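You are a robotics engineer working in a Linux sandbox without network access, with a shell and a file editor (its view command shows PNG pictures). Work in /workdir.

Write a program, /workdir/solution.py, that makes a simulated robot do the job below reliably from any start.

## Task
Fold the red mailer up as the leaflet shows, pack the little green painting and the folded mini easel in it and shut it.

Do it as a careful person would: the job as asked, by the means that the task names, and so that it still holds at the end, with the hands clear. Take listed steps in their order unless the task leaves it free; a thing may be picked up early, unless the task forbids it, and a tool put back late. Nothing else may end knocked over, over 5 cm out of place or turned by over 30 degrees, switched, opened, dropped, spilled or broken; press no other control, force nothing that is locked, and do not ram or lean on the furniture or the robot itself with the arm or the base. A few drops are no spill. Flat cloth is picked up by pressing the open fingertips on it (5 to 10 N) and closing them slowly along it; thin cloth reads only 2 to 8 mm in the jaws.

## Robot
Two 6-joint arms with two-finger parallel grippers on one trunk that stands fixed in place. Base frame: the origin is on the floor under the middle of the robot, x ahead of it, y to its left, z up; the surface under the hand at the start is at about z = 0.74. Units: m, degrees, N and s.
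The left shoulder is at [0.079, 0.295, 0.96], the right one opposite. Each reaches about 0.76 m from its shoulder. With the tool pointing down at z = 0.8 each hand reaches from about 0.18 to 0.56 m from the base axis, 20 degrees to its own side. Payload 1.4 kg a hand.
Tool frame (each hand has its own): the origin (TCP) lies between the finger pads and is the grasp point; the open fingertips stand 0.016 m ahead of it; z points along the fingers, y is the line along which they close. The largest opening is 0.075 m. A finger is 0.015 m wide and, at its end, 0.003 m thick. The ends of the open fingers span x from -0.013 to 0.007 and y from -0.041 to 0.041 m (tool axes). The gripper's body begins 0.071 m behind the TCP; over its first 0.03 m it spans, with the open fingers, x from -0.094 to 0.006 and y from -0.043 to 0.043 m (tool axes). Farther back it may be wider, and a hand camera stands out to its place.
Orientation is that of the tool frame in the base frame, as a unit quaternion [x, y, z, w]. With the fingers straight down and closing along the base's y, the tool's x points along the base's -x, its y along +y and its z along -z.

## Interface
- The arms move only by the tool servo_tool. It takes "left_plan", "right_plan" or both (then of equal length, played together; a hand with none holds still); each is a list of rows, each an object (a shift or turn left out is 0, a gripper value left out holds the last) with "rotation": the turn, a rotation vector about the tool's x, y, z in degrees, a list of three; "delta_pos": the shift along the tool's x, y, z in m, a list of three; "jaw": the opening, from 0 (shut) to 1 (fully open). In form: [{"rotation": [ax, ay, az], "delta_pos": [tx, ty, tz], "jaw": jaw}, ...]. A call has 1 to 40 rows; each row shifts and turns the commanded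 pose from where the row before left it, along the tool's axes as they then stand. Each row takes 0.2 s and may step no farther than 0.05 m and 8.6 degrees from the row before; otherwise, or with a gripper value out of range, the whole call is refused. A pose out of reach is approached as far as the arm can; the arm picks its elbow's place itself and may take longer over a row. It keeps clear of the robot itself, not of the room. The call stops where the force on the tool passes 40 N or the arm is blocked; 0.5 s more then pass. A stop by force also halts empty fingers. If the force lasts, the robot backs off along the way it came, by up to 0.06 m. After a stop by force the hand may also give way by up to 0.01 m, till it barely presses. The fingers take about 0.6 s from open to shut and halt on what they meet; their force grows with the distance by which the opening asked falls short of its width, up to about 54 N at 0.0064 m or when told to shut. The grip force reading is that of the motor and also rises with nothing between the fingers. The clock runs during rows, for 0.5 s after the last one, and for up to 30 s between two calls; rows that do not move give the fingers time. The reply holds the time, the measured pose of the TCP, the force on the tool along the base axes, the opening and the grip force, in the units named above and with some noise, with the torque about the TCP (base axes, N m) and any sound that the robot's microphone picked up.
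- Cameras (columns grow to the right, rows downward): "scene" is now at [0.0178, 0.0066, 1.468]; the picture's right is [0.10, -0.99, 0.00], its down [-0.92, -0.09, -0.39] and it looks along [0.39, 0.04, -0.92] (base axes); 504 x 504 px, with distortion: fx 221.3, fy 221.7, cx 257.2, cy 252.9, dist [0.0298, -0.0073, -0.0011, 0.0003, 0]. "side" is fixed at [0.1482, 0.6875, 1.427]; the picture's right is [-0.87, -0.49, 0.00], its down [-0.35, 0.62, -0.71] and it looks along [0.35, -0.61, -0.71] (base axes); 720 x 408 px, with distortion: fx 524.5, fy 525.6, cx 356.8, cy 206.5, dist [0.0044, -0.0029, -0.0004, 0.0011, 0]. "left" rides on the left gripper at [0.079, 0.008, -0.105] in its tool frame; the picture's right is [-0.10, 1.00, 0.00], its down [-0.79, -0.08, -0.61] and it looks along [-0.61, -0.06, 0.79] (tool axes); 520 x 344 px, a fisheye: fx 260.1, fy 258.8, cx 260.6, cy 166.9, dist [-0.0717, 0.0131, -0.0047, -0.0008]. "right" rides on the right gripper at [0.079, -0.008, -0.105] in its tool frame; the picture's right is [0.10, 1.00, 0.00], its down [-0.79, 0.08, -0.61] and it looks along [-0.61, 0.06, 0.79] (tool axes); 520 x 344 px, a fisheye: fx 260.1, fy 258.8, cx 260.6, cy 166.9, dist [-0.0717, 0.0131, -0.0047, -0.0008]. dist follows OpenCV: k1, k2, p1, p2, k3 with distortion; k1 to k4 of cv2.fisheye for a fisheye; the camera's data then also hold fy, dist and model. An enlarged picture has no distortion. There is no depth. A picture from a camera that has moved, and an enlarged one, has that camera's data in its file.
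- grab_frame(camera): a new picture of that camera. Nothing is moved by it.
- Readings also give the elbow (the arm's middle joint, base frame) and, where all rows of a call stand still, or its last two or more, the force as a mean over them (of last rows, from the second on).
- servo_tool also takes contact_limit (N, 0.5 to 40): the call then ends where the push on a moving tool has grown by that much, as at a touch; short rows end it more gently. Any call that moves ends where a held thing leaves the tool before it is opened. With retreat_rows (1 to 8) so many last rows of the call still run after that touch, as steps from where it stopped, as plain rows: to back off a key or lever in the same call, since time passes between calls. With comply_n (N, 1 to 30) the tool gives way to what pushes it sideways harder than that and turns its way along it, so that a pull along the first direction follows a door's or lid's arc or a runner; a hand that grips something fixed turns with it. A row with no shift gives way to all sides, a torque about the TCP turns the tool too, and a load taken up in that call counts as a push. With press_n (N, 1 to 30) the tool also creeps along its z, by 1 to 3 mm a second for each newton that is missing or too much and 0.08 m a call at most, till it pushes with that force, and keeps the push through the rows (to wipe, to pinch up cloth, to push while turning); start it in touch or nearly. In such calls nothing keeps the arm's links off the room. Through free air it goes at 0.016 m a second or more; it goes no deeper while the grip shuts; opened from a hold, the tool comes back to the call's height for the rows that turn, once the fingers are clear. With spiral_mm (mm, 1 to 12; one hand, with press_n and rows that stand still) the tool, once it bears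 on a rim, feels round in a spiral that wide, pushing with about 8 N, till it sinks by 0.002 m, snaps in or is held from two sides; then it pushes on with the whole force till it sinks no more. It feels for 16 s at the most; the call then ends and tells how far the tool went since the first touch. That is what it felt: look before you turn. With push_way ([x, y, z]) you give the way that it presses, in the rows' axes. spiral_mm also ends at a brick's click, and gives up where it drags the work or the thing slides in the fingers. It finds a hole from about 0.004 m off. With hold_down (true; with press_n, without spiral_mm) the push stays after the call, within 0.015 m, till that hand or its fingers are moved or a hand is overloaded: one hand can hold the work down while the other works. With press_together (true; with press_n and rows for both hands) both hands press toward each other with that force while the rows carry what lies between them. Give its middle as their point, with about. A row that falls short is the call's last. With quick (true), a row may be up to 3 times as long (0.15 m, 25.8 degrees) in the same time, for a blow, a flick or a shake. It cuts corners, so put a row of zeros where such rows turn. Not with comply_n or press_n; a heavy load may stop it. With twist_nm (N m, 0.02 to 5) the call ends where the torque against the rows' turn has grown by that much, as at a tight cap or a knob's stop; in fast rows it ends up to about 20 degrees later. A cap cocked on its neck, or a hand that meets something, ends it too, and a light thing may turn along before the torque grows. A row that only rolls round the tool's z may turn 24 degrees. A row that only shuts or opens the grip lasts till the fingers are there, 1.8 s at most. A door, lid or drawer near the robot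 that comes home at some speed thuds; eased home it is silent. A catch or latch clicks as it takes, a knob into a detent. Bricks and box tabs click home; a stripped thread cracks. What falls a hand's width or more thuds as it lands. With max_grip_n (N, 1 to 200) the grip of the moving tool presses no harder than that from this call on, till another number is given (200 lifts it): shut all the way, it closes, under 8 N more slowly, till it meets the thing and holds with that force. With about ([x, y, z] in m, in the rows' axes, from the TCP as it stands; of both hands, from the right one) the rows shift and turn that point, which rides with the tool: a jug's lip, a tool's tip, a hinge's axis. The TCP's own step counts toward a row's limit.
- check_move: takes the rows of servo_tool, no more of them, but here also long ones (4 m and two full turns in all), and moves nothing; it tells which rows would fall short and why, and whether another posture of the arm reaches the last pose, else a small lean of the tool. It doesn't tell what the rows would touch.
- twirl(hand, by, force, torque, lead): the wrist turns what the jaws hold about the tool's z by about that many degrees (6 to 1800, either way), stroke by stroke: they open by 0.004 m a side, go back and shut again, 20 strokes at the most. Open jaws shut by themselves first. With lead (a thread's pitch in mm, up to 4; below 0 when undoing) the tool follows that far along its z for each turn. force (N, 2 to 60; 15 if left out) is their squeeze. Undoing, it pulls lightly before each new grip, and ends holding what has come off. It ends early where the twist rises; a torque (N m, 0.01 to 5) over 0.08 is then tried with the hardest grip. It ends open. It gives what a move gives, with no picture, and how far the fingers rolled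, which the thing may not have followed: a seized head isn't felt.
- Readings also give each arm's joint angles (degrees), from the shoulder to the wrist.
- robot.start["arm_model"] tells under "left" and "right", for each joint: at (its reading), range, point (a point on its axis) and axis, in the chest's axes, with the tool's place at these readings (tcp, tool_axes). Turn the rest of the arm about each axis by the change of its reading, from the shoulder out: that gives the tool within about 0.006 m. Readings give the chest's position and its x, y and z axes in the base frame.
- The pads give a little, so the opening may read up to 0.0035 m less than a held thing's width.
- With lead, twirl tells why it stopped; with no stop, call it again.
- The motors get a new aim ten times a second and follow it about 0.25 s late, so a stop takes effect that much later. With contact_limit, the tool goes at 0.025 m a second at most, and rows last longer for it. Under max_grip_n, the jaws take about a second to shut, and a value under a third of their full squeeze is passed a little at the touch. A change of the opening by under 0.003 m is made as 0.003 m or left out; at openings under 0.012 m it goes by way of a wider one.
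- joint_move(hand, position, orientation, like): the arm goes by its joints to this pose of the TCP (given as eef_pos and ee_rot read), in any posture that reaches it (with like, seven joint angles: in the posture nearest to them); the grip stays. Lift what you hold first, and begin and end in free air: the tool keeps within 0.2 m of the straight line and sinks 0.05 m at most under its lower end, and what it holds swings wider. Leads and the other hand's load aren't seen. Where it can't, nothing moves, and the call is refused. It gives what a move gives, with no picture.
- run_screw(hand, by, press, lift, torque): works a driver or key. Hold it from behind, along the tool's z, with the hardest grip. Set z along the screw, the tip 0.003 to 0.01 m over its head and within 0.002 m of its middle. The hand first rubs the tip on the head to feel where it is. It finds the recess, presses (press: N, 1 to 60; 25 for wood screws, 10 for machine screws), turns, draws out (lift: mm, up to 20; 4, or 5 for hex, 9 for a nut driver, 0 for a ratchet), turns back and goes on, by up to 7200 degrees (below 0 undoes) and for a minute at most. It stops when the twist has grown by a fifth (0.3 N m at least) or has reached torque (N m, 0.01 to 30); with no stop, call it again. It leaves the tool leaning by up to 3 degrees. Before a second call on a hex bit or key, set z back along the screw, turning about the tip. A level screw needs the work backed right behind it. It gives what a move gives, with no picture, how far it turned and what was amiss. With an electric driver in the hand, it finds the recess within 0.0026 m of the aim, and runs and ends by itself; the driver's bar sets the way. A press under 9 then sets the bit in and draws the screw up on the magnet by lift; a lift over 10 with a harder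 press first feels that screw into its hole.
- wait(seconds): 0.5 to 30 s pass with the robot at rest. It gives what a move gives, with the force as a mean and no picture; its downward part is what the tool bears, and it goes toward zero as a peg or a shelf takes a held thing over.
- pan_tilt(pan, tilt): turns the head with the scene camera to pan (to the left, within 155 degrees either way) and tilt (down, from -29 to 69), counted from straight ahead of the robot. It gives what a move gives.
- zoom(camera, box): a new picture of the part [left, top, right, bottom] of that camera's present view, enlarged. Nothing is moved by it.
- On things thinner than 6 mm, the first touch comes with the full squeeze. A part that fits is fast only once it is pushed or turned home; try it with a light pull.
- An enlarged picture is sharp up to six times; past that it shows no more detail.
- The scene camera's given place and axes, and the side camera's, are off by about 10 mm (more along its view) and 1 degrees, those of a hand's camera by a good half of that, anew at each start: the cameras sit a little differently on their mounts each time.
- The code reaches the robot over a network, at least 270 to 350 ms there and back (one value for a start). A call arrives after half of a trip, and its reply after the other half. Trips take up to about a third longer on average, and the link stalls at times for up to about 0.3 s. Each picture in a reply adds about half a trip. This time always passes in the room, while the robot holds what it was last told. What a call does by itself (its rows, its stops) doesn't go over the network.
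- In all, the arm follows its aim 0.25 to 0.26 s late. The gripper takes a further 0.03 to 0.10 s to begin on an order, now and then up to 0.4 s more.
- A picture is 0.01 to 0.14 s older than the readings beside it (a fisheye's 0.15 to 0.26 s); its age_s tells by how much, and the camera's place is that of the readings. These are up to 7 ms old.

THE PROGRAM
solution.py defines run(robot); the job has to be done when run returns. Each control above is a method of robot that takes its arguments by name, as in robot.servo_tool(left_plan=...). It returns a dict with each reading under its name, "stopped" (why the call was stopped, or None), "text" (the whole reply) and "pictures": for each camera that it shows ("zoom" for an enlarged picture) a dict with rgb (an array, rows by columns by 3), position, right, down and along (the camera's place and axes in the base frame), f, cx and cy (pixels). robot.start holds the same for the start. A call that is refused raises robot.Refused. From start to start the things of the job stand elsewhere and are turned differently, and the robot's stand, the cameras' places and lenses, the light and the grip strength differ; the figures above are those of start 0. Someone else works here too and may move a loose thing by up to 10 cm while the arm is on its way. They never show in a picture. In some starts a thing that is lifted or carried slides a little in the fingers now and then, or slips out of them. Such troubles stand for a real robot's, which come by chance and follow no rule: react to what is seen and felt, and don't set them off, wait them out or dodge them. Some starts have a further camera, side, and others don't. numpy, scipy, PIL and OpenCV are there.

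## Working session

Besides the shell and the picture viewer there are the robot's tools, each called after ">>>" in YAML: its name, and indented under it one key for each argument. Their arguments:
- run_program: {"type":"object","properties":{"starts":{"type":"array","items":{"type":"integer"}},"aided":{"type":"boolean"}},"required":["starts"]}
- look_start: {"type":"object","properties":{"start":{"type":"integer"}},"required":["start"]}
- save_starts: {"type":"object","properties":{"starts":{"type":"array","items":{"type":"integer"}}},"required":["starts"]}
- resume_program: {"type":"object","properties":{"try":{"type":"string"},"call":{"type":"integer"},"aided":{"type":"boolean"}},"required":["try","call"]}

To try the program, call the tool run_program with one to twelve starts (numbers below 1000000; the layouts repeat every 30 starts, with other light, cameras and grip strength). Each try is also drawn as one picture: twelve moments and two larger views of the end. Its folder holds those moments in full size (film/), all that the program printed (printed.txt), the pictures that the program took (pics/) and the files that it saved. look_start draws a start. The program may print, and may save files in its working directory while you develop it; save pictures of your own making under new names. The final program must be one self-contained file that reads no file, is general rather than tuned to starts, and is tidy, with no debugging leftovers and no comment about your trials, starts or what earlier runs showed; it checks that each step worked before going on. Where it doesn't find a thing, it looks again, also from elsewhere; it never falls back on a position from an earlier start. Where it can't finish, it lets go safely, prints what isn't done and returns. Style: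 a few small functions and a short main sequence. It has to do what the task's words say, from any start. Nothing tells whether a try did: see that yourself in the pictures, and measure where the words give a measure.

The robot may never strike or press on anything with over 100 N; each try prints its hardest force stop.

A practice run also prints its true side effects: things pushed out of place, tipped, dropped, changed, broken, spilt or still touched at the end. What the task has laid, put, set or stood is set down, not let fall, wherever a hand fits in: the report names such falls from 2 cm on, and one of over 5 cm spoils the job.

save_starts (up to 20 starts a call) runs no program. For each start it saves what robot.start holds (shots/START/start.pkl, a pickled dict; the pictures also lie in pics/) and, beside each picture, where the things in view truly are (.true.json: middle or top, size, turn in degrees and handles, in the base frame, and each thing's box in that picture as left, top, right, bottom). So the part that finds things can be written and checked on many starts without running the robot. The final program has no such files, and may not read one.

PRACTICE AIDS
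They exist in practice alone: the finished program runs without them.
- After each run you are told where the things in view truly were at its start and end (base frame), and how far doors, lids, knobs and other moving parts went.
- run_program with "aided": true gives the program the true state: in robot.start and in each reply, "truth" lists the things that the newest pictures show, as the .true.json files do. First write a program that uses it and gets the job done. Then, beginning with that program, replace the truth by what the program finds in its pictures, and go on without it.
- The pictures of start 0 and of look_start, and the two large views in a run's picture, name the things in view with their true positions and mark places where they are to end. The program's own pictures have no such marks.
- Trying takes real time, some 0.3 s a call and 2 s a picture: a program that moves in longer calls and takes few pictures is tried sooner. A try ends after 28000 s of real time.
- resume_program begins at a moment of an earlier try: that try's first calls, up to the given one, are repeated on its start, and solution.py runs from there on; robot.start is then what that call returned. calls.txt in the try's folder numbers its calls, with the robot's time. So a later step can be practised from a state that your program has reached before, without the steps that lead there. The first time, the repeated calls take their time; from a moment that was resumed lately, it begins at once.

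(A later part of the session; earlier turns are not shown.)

```bash
cd /workdir; ls; ls dev src tmp | head -120; wc -l src/* dev/*.py
```

```text
an1.py
an2.py
an3.py
an4.py
an5.py
an6.py
dev
geo.py
last
mk
mk2
mont.py
pics
px
pz
runs
shots
solution.py
src
st
start0
summ.py
sv
tmp
dev:
an_probe.py
an_probe2.py
an_probe3.py
base.py
cal0.py
chor.py
chor0.py
e1.py
e2.py
e3.py
e4.py
e5.py
e6.py
e7.py
e8.py
e9.py
f1.py
f2.py
harness.py
log.py
mock.py
mont.py
rig0.py
rig1.py
sim.py
t1.py
vis0.py

src:
a_geo.py
b_arm.py
c_model.py
d_rig.py

tmp:
a.png
m0.png
m1.png
probe.pkl
r.py
s2_126.0_0.337.pkl
s2_159.9_0.3368.pkl
s2_163.0_0.3363.pkl
s2_193.2_0.3272.pkl
s2_199.6_0.3369.pkl
s2_221.8_0.3258.pkl
s2_228.4_0.3374.pkl
s2_259.5_0.3385.pkl
s2_290.6_0.3342.pkl
s2_317.0_0.342.pkl
s2_327.0_0.3414.pkl
s2_340.2_0.3278.pkl
s2_340.5_0.3297.pkl
s2_356.2_0.325.pkl
s2_356.2_0.3278.pkl
s2_356.2_0.3279.pkl
s2_369.2_0.3436.pkl
s2_369.2_0.3441.pkl
s2_381.5_0.367.pkl
s2_381.5_0.3676.pkl
s2_389.4_0.3741.pkl
s2_389.6_0.3731.pkl
s2_392.5_0.3728.pkl
s2_398.1_0.372.pkl
s2_398.6_0.3414.pkl
s2_407.1_0.3705.pkl
s2_407.6_0.3721.pkl
s2_408.7_0.3418.pkl
s2_416.5_0.3692.pkl
s2_419.9_0.3723.pkl
s2_423.5_0.3674.pkl
s2_430.4_0.3728.pkl
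s2_433.2_0.3675.pkl
s2_445.3_0.3678.pkl
s2_448.5_0.368.pkl
s2_453.4_0.3676.pkl
s2_477.9_0.3677.pkl
s2_483.2_0.3677.pkl
s2_493.3_0.3447.pkl
s2_496.8_0.3008.pkl
s2_499.7_0.3009.pkl
s2_511.4_0.3009.pkl
s2_535.1_0.3785.pkl
s2_557.1_0.3945.pkl
s2_93.1_0.3354.pkl
st_0.0_0.3586.pkl
st_100.0_0.4562.pkl
st_104.1_0.5459.pkl
st_107.0_0.3689.pkl
st_107.3_0.3307.pkl
st_117.5_0.4621.pkl
st_117.8_0.4616.pkl
st_123.3_0.3645.pkl
st_130.6_0.2978.pkl
st_146.2_0.2571.pkl
st_147.5_0.3065.pkl
st_357.4_0.3724.pkl
st_53.1_0.1151.pkl
st_58.0_0.3015.pkl
st_67.4_0.1146.pkl
st_71.9_0.3015.pkl
st_82.6_0.5516.pkl
st_95.6_0.3719.pkl
st_96.5_0.3286.pkl
st_96.7_0.2541.pkl
st_99.7_0.4698.pkl
steps.py
ticket0
ticket1
ticket2
x.py
y.py
z.py
   73 src/a_geo.py
  121 src/b_arm.py
   56 src/c_model.py
   70 src/d_rig.py
   31 dev/an_probe.py
   34 dev/an_probe2.py
   33 dev/an_probe3.py
   75 dev/base.py
   26 dev/cal0.py
  161 dev/chor.py
   55 dev/chor0.py
   25 dev/e1.py
   30 dev/e2.py
   29 dev/e3.py
   29 dev/e4.py
   24 dev/e5.py
   26 dev/e6.py
   33 dev/e7.py
   31 dev/e8.py
   22 dev/e9.py
    5 dev/f1.py
   20 dev/f2.py
   56 dev/harness.py
    8 dev/log.py
   11 dev/mock.py
   13 dev/mont.py
   34 dev/rig0.py
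   81 dev/rig1.py
  143 dev/sim.py
    3 dev/t1.py
   40 dev/vis0.py
 1398 total
```

```bash
cd /workdir; cat src/a_geo.py src/b_arm.py src/c_model.py src/d_rig.py
```

```text
"""Fold the red mailer, pack the painting and the easel in it and shut it.

Lengths are in millimetres and angles in degrees. The mailer's own frame has its origin
under the middle of its base: u runs to its right wall, v to its lid and z up. Hand
motions are written for the right hand in that frame and mirrored for the left one.
"""
from dataclasses import dataclass, replace

import cv2
import numpy as np
from scipy.optimize import least_squares
from scipy.spatial.transform import Rotation

UP = np.array([0.0, 0.0, 1.0])


class Failed(Exception):
    """A step could not be done."""


# ---------------------------------------------------------------- geometry

def unit(v):
    v = np.asarray(v, float)
    return v / np.linalg.norm(v, axis=-1, keepdims=True).clip(1e-12)


def cos(a):
    return np.cos(np.radians(a))


def sin(a):
    return np.sin(np.radians(a))


def wrap(a, period=360):
    return (a + period / 2) % period - period / 2


def spin(w):
    """Rotation matrix of a rotation vector in degrees."""
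    return cv2.Rodrigues(np.radians(np.asarray(w, float)))[0]


def unspin(R):
    return Rotation.from_matrix(R).as_rotvec(degrees=True)


def pose(R=np.eye(3), p=(0, 0, 0)):
    T = np.eye(4)
    T[:3, :3], T[:3, 3] = R, p
    return T


def planar(x, y, yaw, z=0.0):
    return pose(spin(UP * yaw), (x, y, z))


def inverse(T):
    return pose(T[:3, :3].T, -T[:3, :3].T @ T[:3, 3])


def apply(T, points):
    return np.asarray(points, float) @ T[:3, :3].T + T[:3, 3]


def axes(z, x):
    """Right-handed axes with this z, and x as near to the given one as it can be."""
    z, x = unit(z), np.asarray(x, float)
    x = unit(x - z * (x @ z))
    return np.stack([x, np.cross(z, x), z], 1)


# ---------------------------------------------------------------- arms

JOINTS = [0, 1, 3, 4, 5, 6]
STIFFNESS = np.radians([450e3, 330e3, 330e3, 20e3, 18e3, 10e3])    # N mm per degree
FRICTION_LAG = np.array([0.0, 0.25, 0.25, 0.5, 0.5, 0.8])
TIP = np.array([0.0, 0.0, 16.0])
FULL_GAP = 75.0


@dataclass
class Goal:
    """A place for the point between the fingertips, with the force that it is to exert."""
    at: np.ndarray
    R: np.ndarray
    push: np.ndarray
    gap: float

    def moved(self, T):
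        return Goal(apply(T, self.at), T[:3, :3] @ self.R, T[:3, :3] @ self.push, self.gap)

    def raised(self, by):
        return replace(self, at=self.at + UP * by, push=np.zeros(3))

    def toward(self, other, t):
        R = self.R @ spin(t * unspin(self.R.T @ other.R))
        return Goal(self.at + t * (other.at - self.at), R, self.push + t * (other.push - self.push),
                    self.gap + t * (other.gap - self.gap))


def goal(at, z=(0, 0, -1), x=(0, -1, 0), push=(0, 0, 0), gap=0.0, point=(0, 0, 0)):
    """Fingers along z, camera toward x, and `point` (tool axes, from the tips) at `at`."""
    R = axes(z, x)
    return Goal(np.asarray(at, float) - R @ np.asarray(point, float), R, np.asarray(push, float), gap)


class Arm:
    """Kinematics of one arm, and what is known of the errors in its readings."""

    def __init__(self, name, start):
        model = start["arm_model"][name]
        chest = pose(np.array(start["chest axes"]).T, np.array(start["chest position"]) * 1000)
        self.name, self.side = name, 1 if name == "right" else -1
        self.zero = np.array(model["at"])[JOINTS]
        self.limits = np.array(model["range"])[JOINTS].T
        self.points = apply(chest, np.array(model["point"])[JOINTS] * 1000)
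        self.axes = unit(np.array(model["axis"])[JOINTS]) @ chest[:3, :3].T
        tool = Rotation.from_matrix(np.array(model["tool_axes"]).T).as_matrix()
        self.tool = chest @ pose(tool, np.array(model["tcp"]) * 1000)
        self.offsets, self.shift, self.lag = np.zeros(6), np.zeros(3), np.zeros(6)
        self.read(start)
        self.anchor()

    def chain(self, q):
        """Tool pose, joint axes and joint points at the joint angles q."""
        R, p, joint_axes, joint_points = np.eye(3), np.zeros(3), [], []
        for axis, point, angle in zip(self.axes, self.points, q - self.zero):
            joint_axes.append(R @ axis)
            joint_points.append(R @ point + p)
            turn = spin(axis * angle)
            p, R = p + R @ (point - turn @ point), R @ turn
        return pose(R, p) @ self.tool, np.array(joint_axes), np.array(joint_points)

    def solve(self, target, q):
        """Joint angles for a tool pose, from the guess q, and whether they reach it."""
        for _ in range(40):
            T, joint_axes, joint_points = self.chain(q)
            miss = np.r_[target[:3, 3] - T[:3, 3], 3 * unspin(target[:3, :3] @ T[:3, :3].T)]
            if np.abs(miss).max() < 0.03:
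                break
            J = np.vstack([np.radians(np.cross(joint_axes, T[:3, 3] - joint_points)).T, 3 * joint_axes.T])
            step = np.linalg.solve(J.T @ J + 0.003 * np.eye(6), J.T @ miss)
            q = np.clip(q + step * min(1, 20 / np.abs(step).max()), *self.limits)
        return q, np.linalg.norm(miss) < 1

    def posture(self, g, guess=(0, 40, 100, 45, 90, 0)):
        """True joint angles that put the fingers at a goal in the base frame."""
        return self.solve(pose(g.R, g.at - g.R @ TIP - self.shift), np.array(guess, float))

    def read(self, reply):
        R = Rotation.from_quat(reply[self.name + "_ee_rot"]).as_matrix()
        self.reading = pose(R, np.array(reply[self.name + "_eef_pos"]) * 1000)
        self.q = self.solve(self.reading, np.array(reply[self.name + "_joint angles"])[JOINTS])[0]
        self.gap = reply[self.name + "_finger_gap"] * 1000
        self.force = np.array(reply[self.name + "_force"])

    def true_pose(self, q=None):
        return pose(p=self.shift) @ self.chain((self.q if q is None else q) + self.offsets)[0]

    def anchor(self):
        """Take the measured pose as the commanded one, as the robot does after a stop."""
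        T = self.true_pose()
        self.command, self.aimed = self.reading, self.q + self.offsets
        self.goal = Goal(apply(T, TIP), T[:3, :3], np.zeros(3), min(max(self.gap, 0), FULL_GAP))

    def row(self, g):
        """The servo row to a nearby goal, allowing for the joints' give and friction."""
        q, reached = self.posture(g, self.aimed)
        if not reached:
            raise Failed(f"the {self.name} hand cannot reach {g.at.round()}")
        T, joint_axes, joint_points = self.chain(q)
        torque = np.cross(joint_axes, apply(T, TIP) - joint_points) @ g.push
        self.lag = np.clip(self.lag + 2 * (q - self.aimed), -FRICTION_LAG, FRICTION_LAG)
        sent = np.clip(q + torque / STIFFNESS + self.lag - self.offsets, self.limits[0] + 0.5, self.limits[1] - 0.5)
        command = self.chain(sent)[0]
        step = inverse(self.command) @ command
        self.command, self.aimed, self.goal = command, q, g
        return {"delta_pos": (step[:3, 3] / 1000).tolist(), "rotation": unspin(step[:3, :3]).tolist(),
                "jaw": float(np.clip(g.gap / FULL_GAP, 0, 1))}

    def path(self, goals, pace):
        """Goals no farther apart than `pace` along straight lines through the given ones."""
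        path, last = [], self.goal
        for g in goals:
            turn = np.linalg.norm(unspin(last.R.T @ g.R))
            length = np.linalg.norm(g.at - last.at) + 1.5 * np.linalg.norm(g.push - last.push)
            n = int(max(length / pace, turn / min(5.5, pace / 2), abs(g.gap - last.gap) / min(20, 2 * pace))) + 1
            path += [last.toward(g, (i + 1) / n) for i in range(n)]
            last = g
        return path


# ---------------------------------------------------------------- the mailer

CARD = 2.8


@dataclass
class Panel:
    """A flat part of the blank: its outline, and the crease that joins it to its parent."""
    parent: str
    pivot: tuple
    outward: tuple
    outline: np.ndarray


def blank_panels():
    def both_halves(half):
        half = np.array(half, float)
        return np.vstack([half, half[::-1] * [-1, 1]])

    ear = np.array([(85, 59.5), (134, 59.5), (137, 63), (137, 98), (112, 112), (85, 113.5)])
    wing = np.array([(77.5, 117), (92, 122), (106, 134), (117, 148), (127, 165), (127, 201), (77.5, 218)])
    flap = [(72.5, 225), (72.5, 256), (70.8, 264.4), (66.1, 271.6), (58.9, 276.3), (50.5, 278)]
    panels = {
        "base": Panel("", (0, 0), (0, 0), both_halves([(88.2, -56.5), (88.2, 56.5)])),
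        "front": Panel("base", (0, -56.5), (0, -1), both_halves([(4, -105.8), (9, -110), (10.5, -115.5), (85, -115.5), (85, -56.5)])),
        "back": Panel("base", (0, 56.5), (0, 1), both_halves([(85, 56.5), (85, 115.7)])),
        "lid": Panel("back", (0, 115.7), (0, 1), both_halves([(77.5, 115.7), (77.5, 225)])),
        "flap": Panel("lid", (0, 225), (0, 1), both_halves(flap)),
    }
    for side, s in (("right", 1), ("left", -1)):
        for name, parent, crease, outline in (
                ("front ear", "front", 85, ear[::-1] * [1, -1]),
                ("back ear", "back", 85, ear),
                ("wing", "lid", 77.5, wing),
                ("outer", "base", 88.2, [(88.2, -57.3), (147.2, -57.3), (147.2, 57.3), (88.2, 57.3)]),
                ("top", side + " outer", 147.2, [(147.2, -53.5), (154, -53.5), (154, 53.5), (147.2, 53.5)]),
                ("inner", side + " top", 154, [(154, -53.5), (210.5, -50.5), (210.5, 50.5), (154, 53.5)])):
            panels[f"{side} {name}"] = Panel(parent, (s * crease, 0), (s, 0), (np.array(outline) * [s, 1])[::s])
    return panels


PANELS = blank_panels()
CREASES = list(PANELS)[1:]


def folded(angles):
    """For each panel, the transform from the flat blank to its place at these crease angles."""
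    places = {"base": np.eye(4)}
    for name in CREASES:
        panel = PANELS[name]
        R = spin(np.array([panel.outward[1], -panel.outward[0], 0]) * angles[name])
        pivot = np.array([*panel.pivot, CARD / 2])
        places[name] = places[panel.parent] @ pose(R, pivot - R @ pivot)
    return places


# ---------------------------------------------------------------- moving

def mirrored(g, side):
    flip = np.array([side, 1, 1])
    return Goal(g.at * flip, g.R * flip[:, None] * [1, side, 1], g.push * flip, g.gap)


class Rig:
    """The robot, and what is known of the mailer: its frame `box` and its crease angles."""

    def __init__(self, robot):
        self.robot = robot
        self.right, self.left = self.arms = [Arm(name, robot.start) for name in ("right", "left")]
        self.box, self.angles = np.eye(4), dict.fromkeys(CREASES, 0.0)
        self.heard = ""

    def other(self, arm):
        return self.left if arm is self.right else self.right

    def take(self, reply):
        for arm in self.arms:
            arm.read(reply)
        self.heard += reply["text"]
        return reply

    def play(self, plans, pace, rest=0, **options):
        """Take the arms through their goals (base frame) together."""
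        paths = {arm: arm.path(goals, pace) for arm, goals in plans.items()}
        length = max(map(len, paths.values())) + rest
        for first in range(0, length, 40):
            before = {arm: vars(arm).copy() for arm in paths}
            try:
                rows = {arm.name + "_plan": [arm.row(path[min(i, len(path) - 1)])
                                             for i in range(first, min(first + 40, length))]
                        for arm, path in paths.items()}
                reply = self.take(self.robot.servo_tool(**rows, **options))
            except (Failed, self.robot.Refused) as error:
                for arm, state in before.items():
                    vars(arm).update(state)
                raise Failed(str(error)) from error
            if reply["stopped"] or "out of reach" in reply["text"]:
                for arm in self.arms if reply["stopped"] else paths:
                    arm.anchor()
                raise Failed(reply["stopped"] or "a move fell short")

    def grip(self, arm, gap, force=200):
        """Move the jaws alone, and return the opening that they come to."""
        self.take(self.robot.servo_tool(**{arm.name + "_plan": [{"jaw": gap / FULL_GAP}]}, max_grip_n=force))
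        arm.goal = replace(arm.goal, gap=gap)
        return arm.gap

    def placed(self, arm, goals):
        return [mirrored(g, arm.side).moved(self.box) for g in goals]

    def go(self, arm, *goals, pace=10, **options):
        return self.play({arm: self.placed(arm, goals)}, pace, **options)

    def both(self, plans, pace=10, **options):
        return self.play({arm: self.placed(arm, goals) for arm, goals in plans.items()}, pace, **options)

    def aim(self, arm):
        """The arm's present goal, in the terms that `go` takes."""
        return mirrored(arm.goal.moved(inverse(self.box)), arm.side)

    def tip(self, arm, point=(0, 0, 0)):
        """Where the fingertips are measured to be, in the terms that `go` takes."""
        point = TIP + np.multiply(point, [1, arm.side, 1])
        return apply(inverse(self.box) @ arm.true_pose(), point) * [arm.side, 1, 1]
```

```bash
cd /workdir; cat dev/chor.py; cat dev/harness.py; cat st mk2 sv pz px last
```

```text
U, V = np.eye(3)[:2]
def on(panel, point, **angles):
    return apply(folded({n: angles.get(n.split()[-1], 0) for n in CREASES})[panel], point)

def park(rig,*arms):
    rig.play({a:[goal((300,-330*a.side,950),x=(-1,0,0),gap=a.goal.gap)] for a in arms},40)

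def rise(rig,*arms,z=120):
    rig.both({a:[rig.aim(a).raised(4)] for a in arms},pace=7)
    up={a:rig.aim(a).raised(max(0,z-rig.aim(a).at[2])) for a in arms}
    rig.both({a:[g,goal((210,-30,170),(-.3,0,-1),gap=g.gap)] for a,g in up.items()},pace=40)

def hold_down(rig,arm,u,v):
    g=goal((u,v,2),z=(-.6,0,-1),x=U)
    rig.go(arm,g.raised(90),g.raised(20),pace=40);rig.go(arm,g.raised(3),replace(g,push=-22*UP),pace=8)

def swing(hinge,v,a,r,lean,radial=0,along=0,z=0,gap=0.):
    out=U*cos(a)+UP*sin(a);on_=UP*cos(a)-U*sin(a)
    return goal((hinge,v,z)+r*out,(-sin(lean),max(v,0)/300,-cos(lean)),push=along*on_-radial*out,point=(0,2+gap/2,0),gap=gap)

def pry(rig,arm,hinge,edge,v,tilt=-5,N=10):
    r=edge-hinge;g=swing(hinge,v,0,r+6,tilt)
    rig.go(arm,g.raised(90),g.raised(20),pace=40)
    rig.go(arm,g.raised(5),replace(g,push=-7*UP),swing(hinge,v,0,r,tilt,13,-7),pace=5)
    rig.go(arm,*[swing(hinge,v,a,r,tilt-.4*a,N,1) for a in range(5,51,5)],pace=8);note(rig,'arc')
    rig.go(arm,swing(hinge,v,45,r+15,-8),swing(hinge,v,15,r+15,10),pace=15)

def crease_ear(rig,arm,end):
    v=82*end;other=rig.other(arm)
    hold_down(rig,other,25,v)
    pry(rig,arm,85,137,v)
    rig.go(arm,swing(85,v,4,60,25),swing(85,v,6,44,25),*[swing(85,v,a,40,25,z=a/35) for a in range(20,181,20)],swing(85,v,180,40,25,0,4,5),pace=12);note(rig,'flat')
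    rig.go(arm,*[swing(85,v,a,40,25,z=5) for a in range(160,59,-25)],pace=25);rise(rig,arm,other);note(rig,'ear','side')

def on_ear(end,a,spot,gap,press=0,off=0,drag=0):
    p=on('right back ear',(*spot,1.4),back=a,ear=94)
    out=unit((p-(0,56.5,1.4))*[0,1,1]);flip=np.array([1,end,1]);pitch=np.interp(a,(0,60),(42,30))
    return goal((p+off*out)*flip,(-cos(pitch),.09*(gap>0),-sin(pitch)),-UP,(drag*np.cross(U,out)-press*out)*flip,gap,point=(6,-end*(gap/2 if gap else np.interp(a,(50,70),(-5,5))),-22))

def crease_wall(rig,arm,end):
    def at(a,*k): return on_ear(end,a,(124,105),0,*k)
    other=rig.other(arm);hold_down(rig,other,35,0)
    rig.go(arm,at(0,0,15).raised(70),at(0,0,15),pace=30)
    rig.go(arm,at(0,3),*[at(a,5,0,2.5) for a in range(0,61,10)]);note(rig,'w60','side')
    rig.go(arm,*[at(a,5,0,2.5) for a in (70,80,90,97)]);note(rig,'w95','side')
    rig.go(arm,*[at(a,2) for a in (85,70,55)],at(42),at(42,0,15),pace=15)
    rise(rig,arm,other);note(rig,'wall')

def hold_ears(rig,arm):
    def at(a,*k): return on_ear(1,a,(103,112.5),62,*k)
    a=rig.angles['back']
    rig.go(arm,at(a,0,12).raised(60),at(a,0,12),pace=30);note(rig,'over','side',r=130)
    rig.go(arm,at(a,6),*[at(b,10,0,7*(b-a)/(92-a)) for b in np.linspace(a,92,9)],pace=7);note(rig,'drag','side',r=130)
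    g=at(92);g.at[1]=0
    rig.go(arm,replace(g,push=np.array([0,-5,-8.])),replace(g,push=np.array([0,-2,-26.])),pace=5);note(rig,'press','side',r=130)

def front_grip(a=90,gap=0.,r=32,push=(0,0,0),v=0):
    t=max(a,78)
    return goal(on('front',(48,-56.5-r,1.4),front=a)+V*v,(-.5,cos(t),-sin(t)),U,push,gap)

def pinch_front(rig,arm):
    a=rig.angles['front'];other=rig.other(arm)
    g=front_grip(a,40,42,v=-5)
    rig.go(arm,g.raised(90),g.raised(40),pace=40);rig.go(arm,g,pace=12);note(rig,'astride','side',r=130)
    rig.go(arm,front_grip(60,26,38),front_grip(75,14,34),front_grip(89,8),pace=7);note(rig,'up')
    rig.go(arm,front_grip(89),front_grip(89,push=-10*UP),rest=2);note(rig,'pinched','side',r=130)
    rise(rig,other)

def let_go_front(rig,arm):
    rig.go(arm,front_grip(89),front_grip(89,12),rest=2);note(rig,'loose');rig.go(arm,front_grip(89,12,75),pace=12);rise(rig,arm);note(rig,'left','side',r=130)

def lip(rig,arm,stay=False):
    other=rig.other(arm);hold_down(rig,other,45,15);pry(rig,arm,154,210.5,0);rise(rig,arm,*[other][stay:]);note(rig,'lip')

def straddle(at,gap,push=(0,0,0),pitch=25,lean=0):
    """inner fingertip at (u, z)"""
    return goal((at[0],-8,at[1]),(-sin(lean),sin(pitch)*cos(lean),-cos(pitch)*cos(lean)),push=push,gap=gap,point=(0,gap/2+1,0))

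def raise_side(rig,arm):
    def up(a,r=108): return straddle((88.2+r*cos(a)+3,r*sin(a)),np.interp(a,(40,90),(0,50)),pitch=np.interp(a,(40,90),(0,25)),lean=np.interp(a,(30,90),(35,0)))
    low=[straddle(p,0,pitch=0,lean=35) for p in ((222,3),(207,3),(200,14))]
    rig.go(arm,low[0].raised(90),low[0].raised(20),pace=40);rig.go(arm,*low,pace=6);note(rig,'under','side',at=(150,0,20),r=130)
    rig.go(arm,*[up(b) for b in range(20,91,10)]);note(rig,'up','side',r=130)

def roll_side(rig,arm):
    def over(f):
        r=np.interp(f,(0,45,90,150),(42,38,40,51));u=88.2-6.8*min(f,90)/90-r*sin(f)+3*cos(f)
        return straddle((u,60.4+r*cos(f)+3*sin(f)),50 if f<=90 else 90-u)
    rig.heard=''
    rig.go(arm,*[over(f) for f in (*range(15,91,15),*range(100,151,10))],straddle((64,9),26),straddle((74,11),16),straddle((84,13),0),pace=12,rest=4,max_grip_n=200);note(rig,'shut')

def seat(rig,arm):
    def at(z,gap,push=0): return goal((85,-8,z),(0,sin(25),-cos(25)),gap=gap,push=-push*UP)
    rig.heard=''
    rig.go(arm,at(13,0,15));rig.grip(arm,0,7);rig.go(arm,at(8,0,14),pace=3);note(rig,'down')
    rig.go(arm,at(9,0));rig.grip(arm,24);note(rig,'open')
    rig.go(arm,at(75,24),at(75,4),pace=15,rest=1);note(rig,'above')
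    rig.go(arm,at(65,4),at(64,4,25),pace=6,rest=2);note(rig,'pressed');rig.go(arm,at(65,4),at(80,4),pace=15);note(rig,'off');print('clicks',rig.heard.count('click'))

def hold_side(rig,arm):
    def at(z,gap,push=0): return goal((85,-8,z),(0,sin(25),-cos(25)),gap=gap,push=-push*UP)
    rig.go(arm,at(80,26),at(25,26),at(25,0),at(25,0,8),pace=12);note(rig,'held')

def let_go_side(rig,*arms):
    for arm in arms: rig.grip(arm,20)
    rig.both({a:[rig.aim(a).raised(70)] for a in arms},15);rise(rig,*arms);note(rig,'out')

def let_go_ears(rig,arm):
    rise(rig,arm);note(rig,'free','scene')

def sideways(at,pitch,yaw=0,**more):
    return goal(at,(-cos(pitch)*cos(yaw),cos(pitch)*sin(yaw),-sin(pitch)),-UP,**more)

def backed(g,by): return replace(g,at=g.at-by*g.R[:,2],push=np.zeros(3))

def hold_lid(rig,arm):
    g=sideways((66,57,105),30,gap=40)
    rig.go(arm,backed(g,95),pace=40);rig.go(arm,g,pace=15);rig.go(arm,replace(g,gap=0),rest=2);rig.go(arm,replace(g,gap=0,push=-8*UP));note(rig,'lid held')

def let_go(rig,arm):
    g=replace(rig.aim(arm),gap=30,push=np.zeros(3));rig.grip(arm,30);rig.go(arm,g,backed(g,95),pace=15);rise(rig,arm)

def pushing(panel,spot,force,off=0,**k):
    """place on the outer face of a lid panel, and the push"""
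    p=on(panel,(*spot,-off),back=90,**k)
    return p,force*(on(panel,(*spot,1-off),back=90,**k)-p)

def crease_wing(rig,arm):
    def at(a,force=3,off=1):
        p,f=pushing('right wing',(np.interp(a,(90,170),(117,110)),168),force*(a<110),off,wing=a);gap=min(56,61-p[1]) if a>90 else 56
        return sideways(p,15,push=f,gap=gap,point=(0,-gap/2-1,0))
    rig.go(arm,backed(at(0,0,15),50),pace=40);rig.go(arm,at(0,0,15),*[at(a) for a in range(0,91,15)]);note(rig,'w90')
    rig.go(arm,*[at(a) for a in (105,120,135,150)],sideways((45,54,112),15),rest=3);note(rig,'w175','scene')
    rig.grip(arm,75);g=sideways((45,35,112),15,gap=75);rig.go(arm,backed(g,25),backed(g,70),pace=15);note(rig,'wing')

def crease_flap(rig,arm):
    def at(a,force=7,off=2):
        p,f=pushing('flap',(25,268),force,off,flap=a);return sideways(p,40,-5,push=f)
    rig.go(arm,backed(at(0,0,15),80),pace=40);rig.go(arm,at(0,0,15),at(0,0),*[at(a) for a in range(10,51,10)]);note(rig,'f50')
    rig.go(arm,*[at(a) for a in range(60,91,10)]);note(rig,'f90','scene')
    rig.go(arm,at(70,3),at(45,0),backed(at(45,0,20),60),pace=20);note(rig,'flap')

def hold_front(rig,arm):
    rig.go(arm,front_grip(90,30,85),pace=40);rig.go(arm,front_grip(90,30),front_grip(),front_grip(push=-12*UP),pace=12,rest=2);note(rig,'front held')

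def hold_top(rig,arm):
    g=sideways((83,-5,62),40,gap=50,point=(6,0,0))
    rig.go(arm,backed(g,40).raised(30),pace=40);rig.go(arm,g.raised(10),g,replace(g,push=-28*UP),pace=8);note(rig,'top held','scene')

def tuck(rig,arm):
    def at(lid,flap,N,off=0,lean=0):
        p,f=pushing('flap',(-35,261),N,off,lid=lid,flap=flap)
        T=(310*min(1,lid/11)-N*(36+109*cos(flap)))/(109*sin(flap))
        return goal(p,(-.75,sin(lean),-1),-UP+U,f+T*(UP*cos(lid+flap)-V*sin(lid+flap)),75,(6,-38,0))
    a=rig.angles['flap']
    rig.go(arm,backed(at(0,a,0,15),60),pace=40);rig.go(arm,at(0,a,0,15),at(0,a,0),at(5,70,4),at(15,75,5),at(30,80,6),at(42,85,7));note(rig,'t42')
    rig.go(arm,at(50,105,8,lean=5),pace=6);note(rig,'t50','scene')
    rig.go(arm,at(56,109,8,lean=7),at(62,109,8,lean=7),at(67,108,8,lean=7),pace=5);note(rig,'t67','scene')
    g=goal((-35,12,62),(-.75,-.1,-1),-UP+U,-20*UP,75,(6,38,0))
    rig.go(arm,replace(g,at=g.at+UP*10,R=rig.aim(arm).R,push=-12*UP),g,pace=6);note(rig,'shut','scene')
    rise(rig,arm);note(rig,'off')
import pickle,glob,os
np.set_printoptions(precision=1,suppress=True,linewidth=200)
TN={'front wall':'front','back wall':'back','lid':'lid','tuck flap':'flap'}
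def tname(n):
    n=n[11:];return TN.get(n) or n.replace(' wall top',' top').replace(' wall','').replace('lid wing','wing')
def short(n): return ''.join(w[0] for w in n.split()) if ' ' in n else n
def truth_of(r):
    t=r.get('truth') or []
    if isinstance(t,dict): t=t.get('things',t)
    return {x['name']:x for x in t}
_play=Rig.play
def _p(s,*a,**k):
    n=len(s.heard)
    try: return _play(s,*a,**k)
    finally:
        for l in s.heard[n:].split('\n'):
            if any(w in l.lower() for w in('reach','stopped in','click','thud','sound','heard','crack','left the')): print('   >>',l[:170])
Rig.play=_p
def real(rig): return type(rig.robot).__name__!='Sim'
def zoom_at(rig,cam,at=(0,20,50),r=190):
    p=rig.cams[cam];C=np.array([p['right'],p['down'],p['along']])@(apply(rig.box,at)-np.array(p['position'])*1000)
    c=C[:2]/C[2]*p['f']+[p['cx'],p['cy']];w=r*p['f']/C[2];h=w*(1 if cam=='scene' else .7)
    return rig.robot.zoom(camera=cam,box=[c[0]-w,c[1]-h,c[0]+w,c[1]+h])
def true_state(rig,reply=None):
    if not real(rig):
        B=rig.robot.body('base');return planar(*B[:2,3],np.degrees(np.arctan2(B[1,0],B[0,0])),740),rig.robot.angles(),0
    T=truth_of(reply or rig.robot.wait(seconds=.5));m=T.get('red mailer')
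    return (planar(*np.array(m['centre'][:2])*1000,m['yaw'],740) if m else rig.box),{tname(n):t['now'] for n,t in T.items() if 'now' in t and 'red' in n},m and m['tilt']
def note(rig,tag,cam=None,**k):
    hs=' '.join('%s%s f%s g%.1f'%(a.name[0].upper(),(rig.tip(a)-rig.aim(a).at).round().astype(int),(rig.box[:3,:3].T@a.force*[a.side,1,1]).round().astype(int),a.gap) for a in rig.arms)
    if not real(rig): return rig.robot.note(tag+(' '+hs if tag[-1]=='*' else ''))
    r=None
    for c in (cam or '').split(): r=zoom_at(rig,c,**k) if c in('scene','side') else rig.robot.grab_frame(camera=c)
    B,A,tilt=true_state(rig,r);D=inverse(rig.box)@B
    print(tag,'| box %.0f %.0f y%.0f t%s |'%(*D[:2,3],unspin(D[:3,:3])[2],tilt),' '.join('%s=%.0f'%(short(n),A[n]) for n in CREASES if abs(A.get(n,0))>1.5),'|',hs)
def look(rig):
    B,A,_=true_state(rig,zoom_at(rig,'scene') if real(rig) else None);rig.box=B;rig.angles.update(A)
def save(rig,tag=''):
    if not real(rig): return
    r=rig.robot.wait(seconds=.5)
    pickle.dump(({k:v for k,v in vars(rig).items() if k not in('robot','left','right','arms')},[dict(vars(a),goal=vars(a.goal)) for a in rig.arms]),open('/workdir/tmp/s2_%s_%s.pkl'%(r['t'],r['right_eef_pos'][0]),'wb'));print('SAVED',tag,r['t'])
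def load(robot):
    st=dict(robot.start);s0=pickle.load(open('/workdir/shots/14/start.pkl','rb'))
    class R: start=dict(s0,**st)
    rig=Rig(R);rig.robot=robot
    if not real(rig): look(rig);return rig
    if st['t']==0: rig.cams=st['pictures'];return rig
    f=min(sorted(glob.glob('/workdir/tmp/s[t2]_*.pkl'),key=os.path.getmtime)[::-1],key=lambda f:abs(float(f.split('_')[1])-st['t'])+1000*abs(float(f.split('_')[2][:-4])-st['right_eef_pos'][0]))
    S=pickle.load(open(f,'rb'))
    if 'st_' in f:
        rig.box=pose(S['B'][:3,:3],S['B'][:3,3]*1000);rig.cams={'scene':S['sc'],'side':S['side']}
        for a in rig.arms: a.offsets=np.degrees(S['dq'][a.name]);a.shift=S['db'][a.name]*1000;a.anchor();T=S['cmd'][a.name];a.command=pose(T[:3,:3],T[:3,3]*1000)
    else:
        vars(rig).update(S[0])
        for a,v in zip(rig.arms,S[1]): vars(a).update(v);a.goal=Goal(**a.goal)
    return rig
#!/bin/sh
cd /workdir; echo "def STEPS(L,R): return [$1]" > tmp/steps.py; ./mk2 dev/f1.py tmp/steps.py
#!/bin/sh
cd /workdir; cat src/a_geo.py src/b_arm.py src/c_model.py src/d_rig.py dev/harness.py dev/chor.py "$@" > solution.py
#!/bin/sh
d=$(ls -d /workdir/runs/${1}* | tail -1); echo $d; grep SAVED $d/printed.txt | while read a n t; do echo -n "$n:$(grep " $t s wait" $d/calls.txt | cut -d' ' -f1) "; done; echo
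#!/bin/sh
python3 ${1:-tmp/z.py} | sed 's/[rl][fb]e=\(89\|9[01]\) //g; s/[rl][oti]=\(89\|9[01]\) //g; s/\(front\|back\)=\(89\|9[01]\) //g' | cut -c1-230
#!/bin/sh
python3 ${1:-tmp/x.py} | sed 's/[LR].[ab][01]|\(base\|table\|back\|front\)=[0-9]* \?//g' | cut -c1-260
#!/bin/sh
# last N [cols] [width]
d=$(ls -d /workdir/runs/* | tail -1); python3 /workdir/dev/mont.py ${2:-3} ${3:-0} $(ls $d/pics/*.png | tail -$1); grep wait $d/calls.txt | tail -4
```

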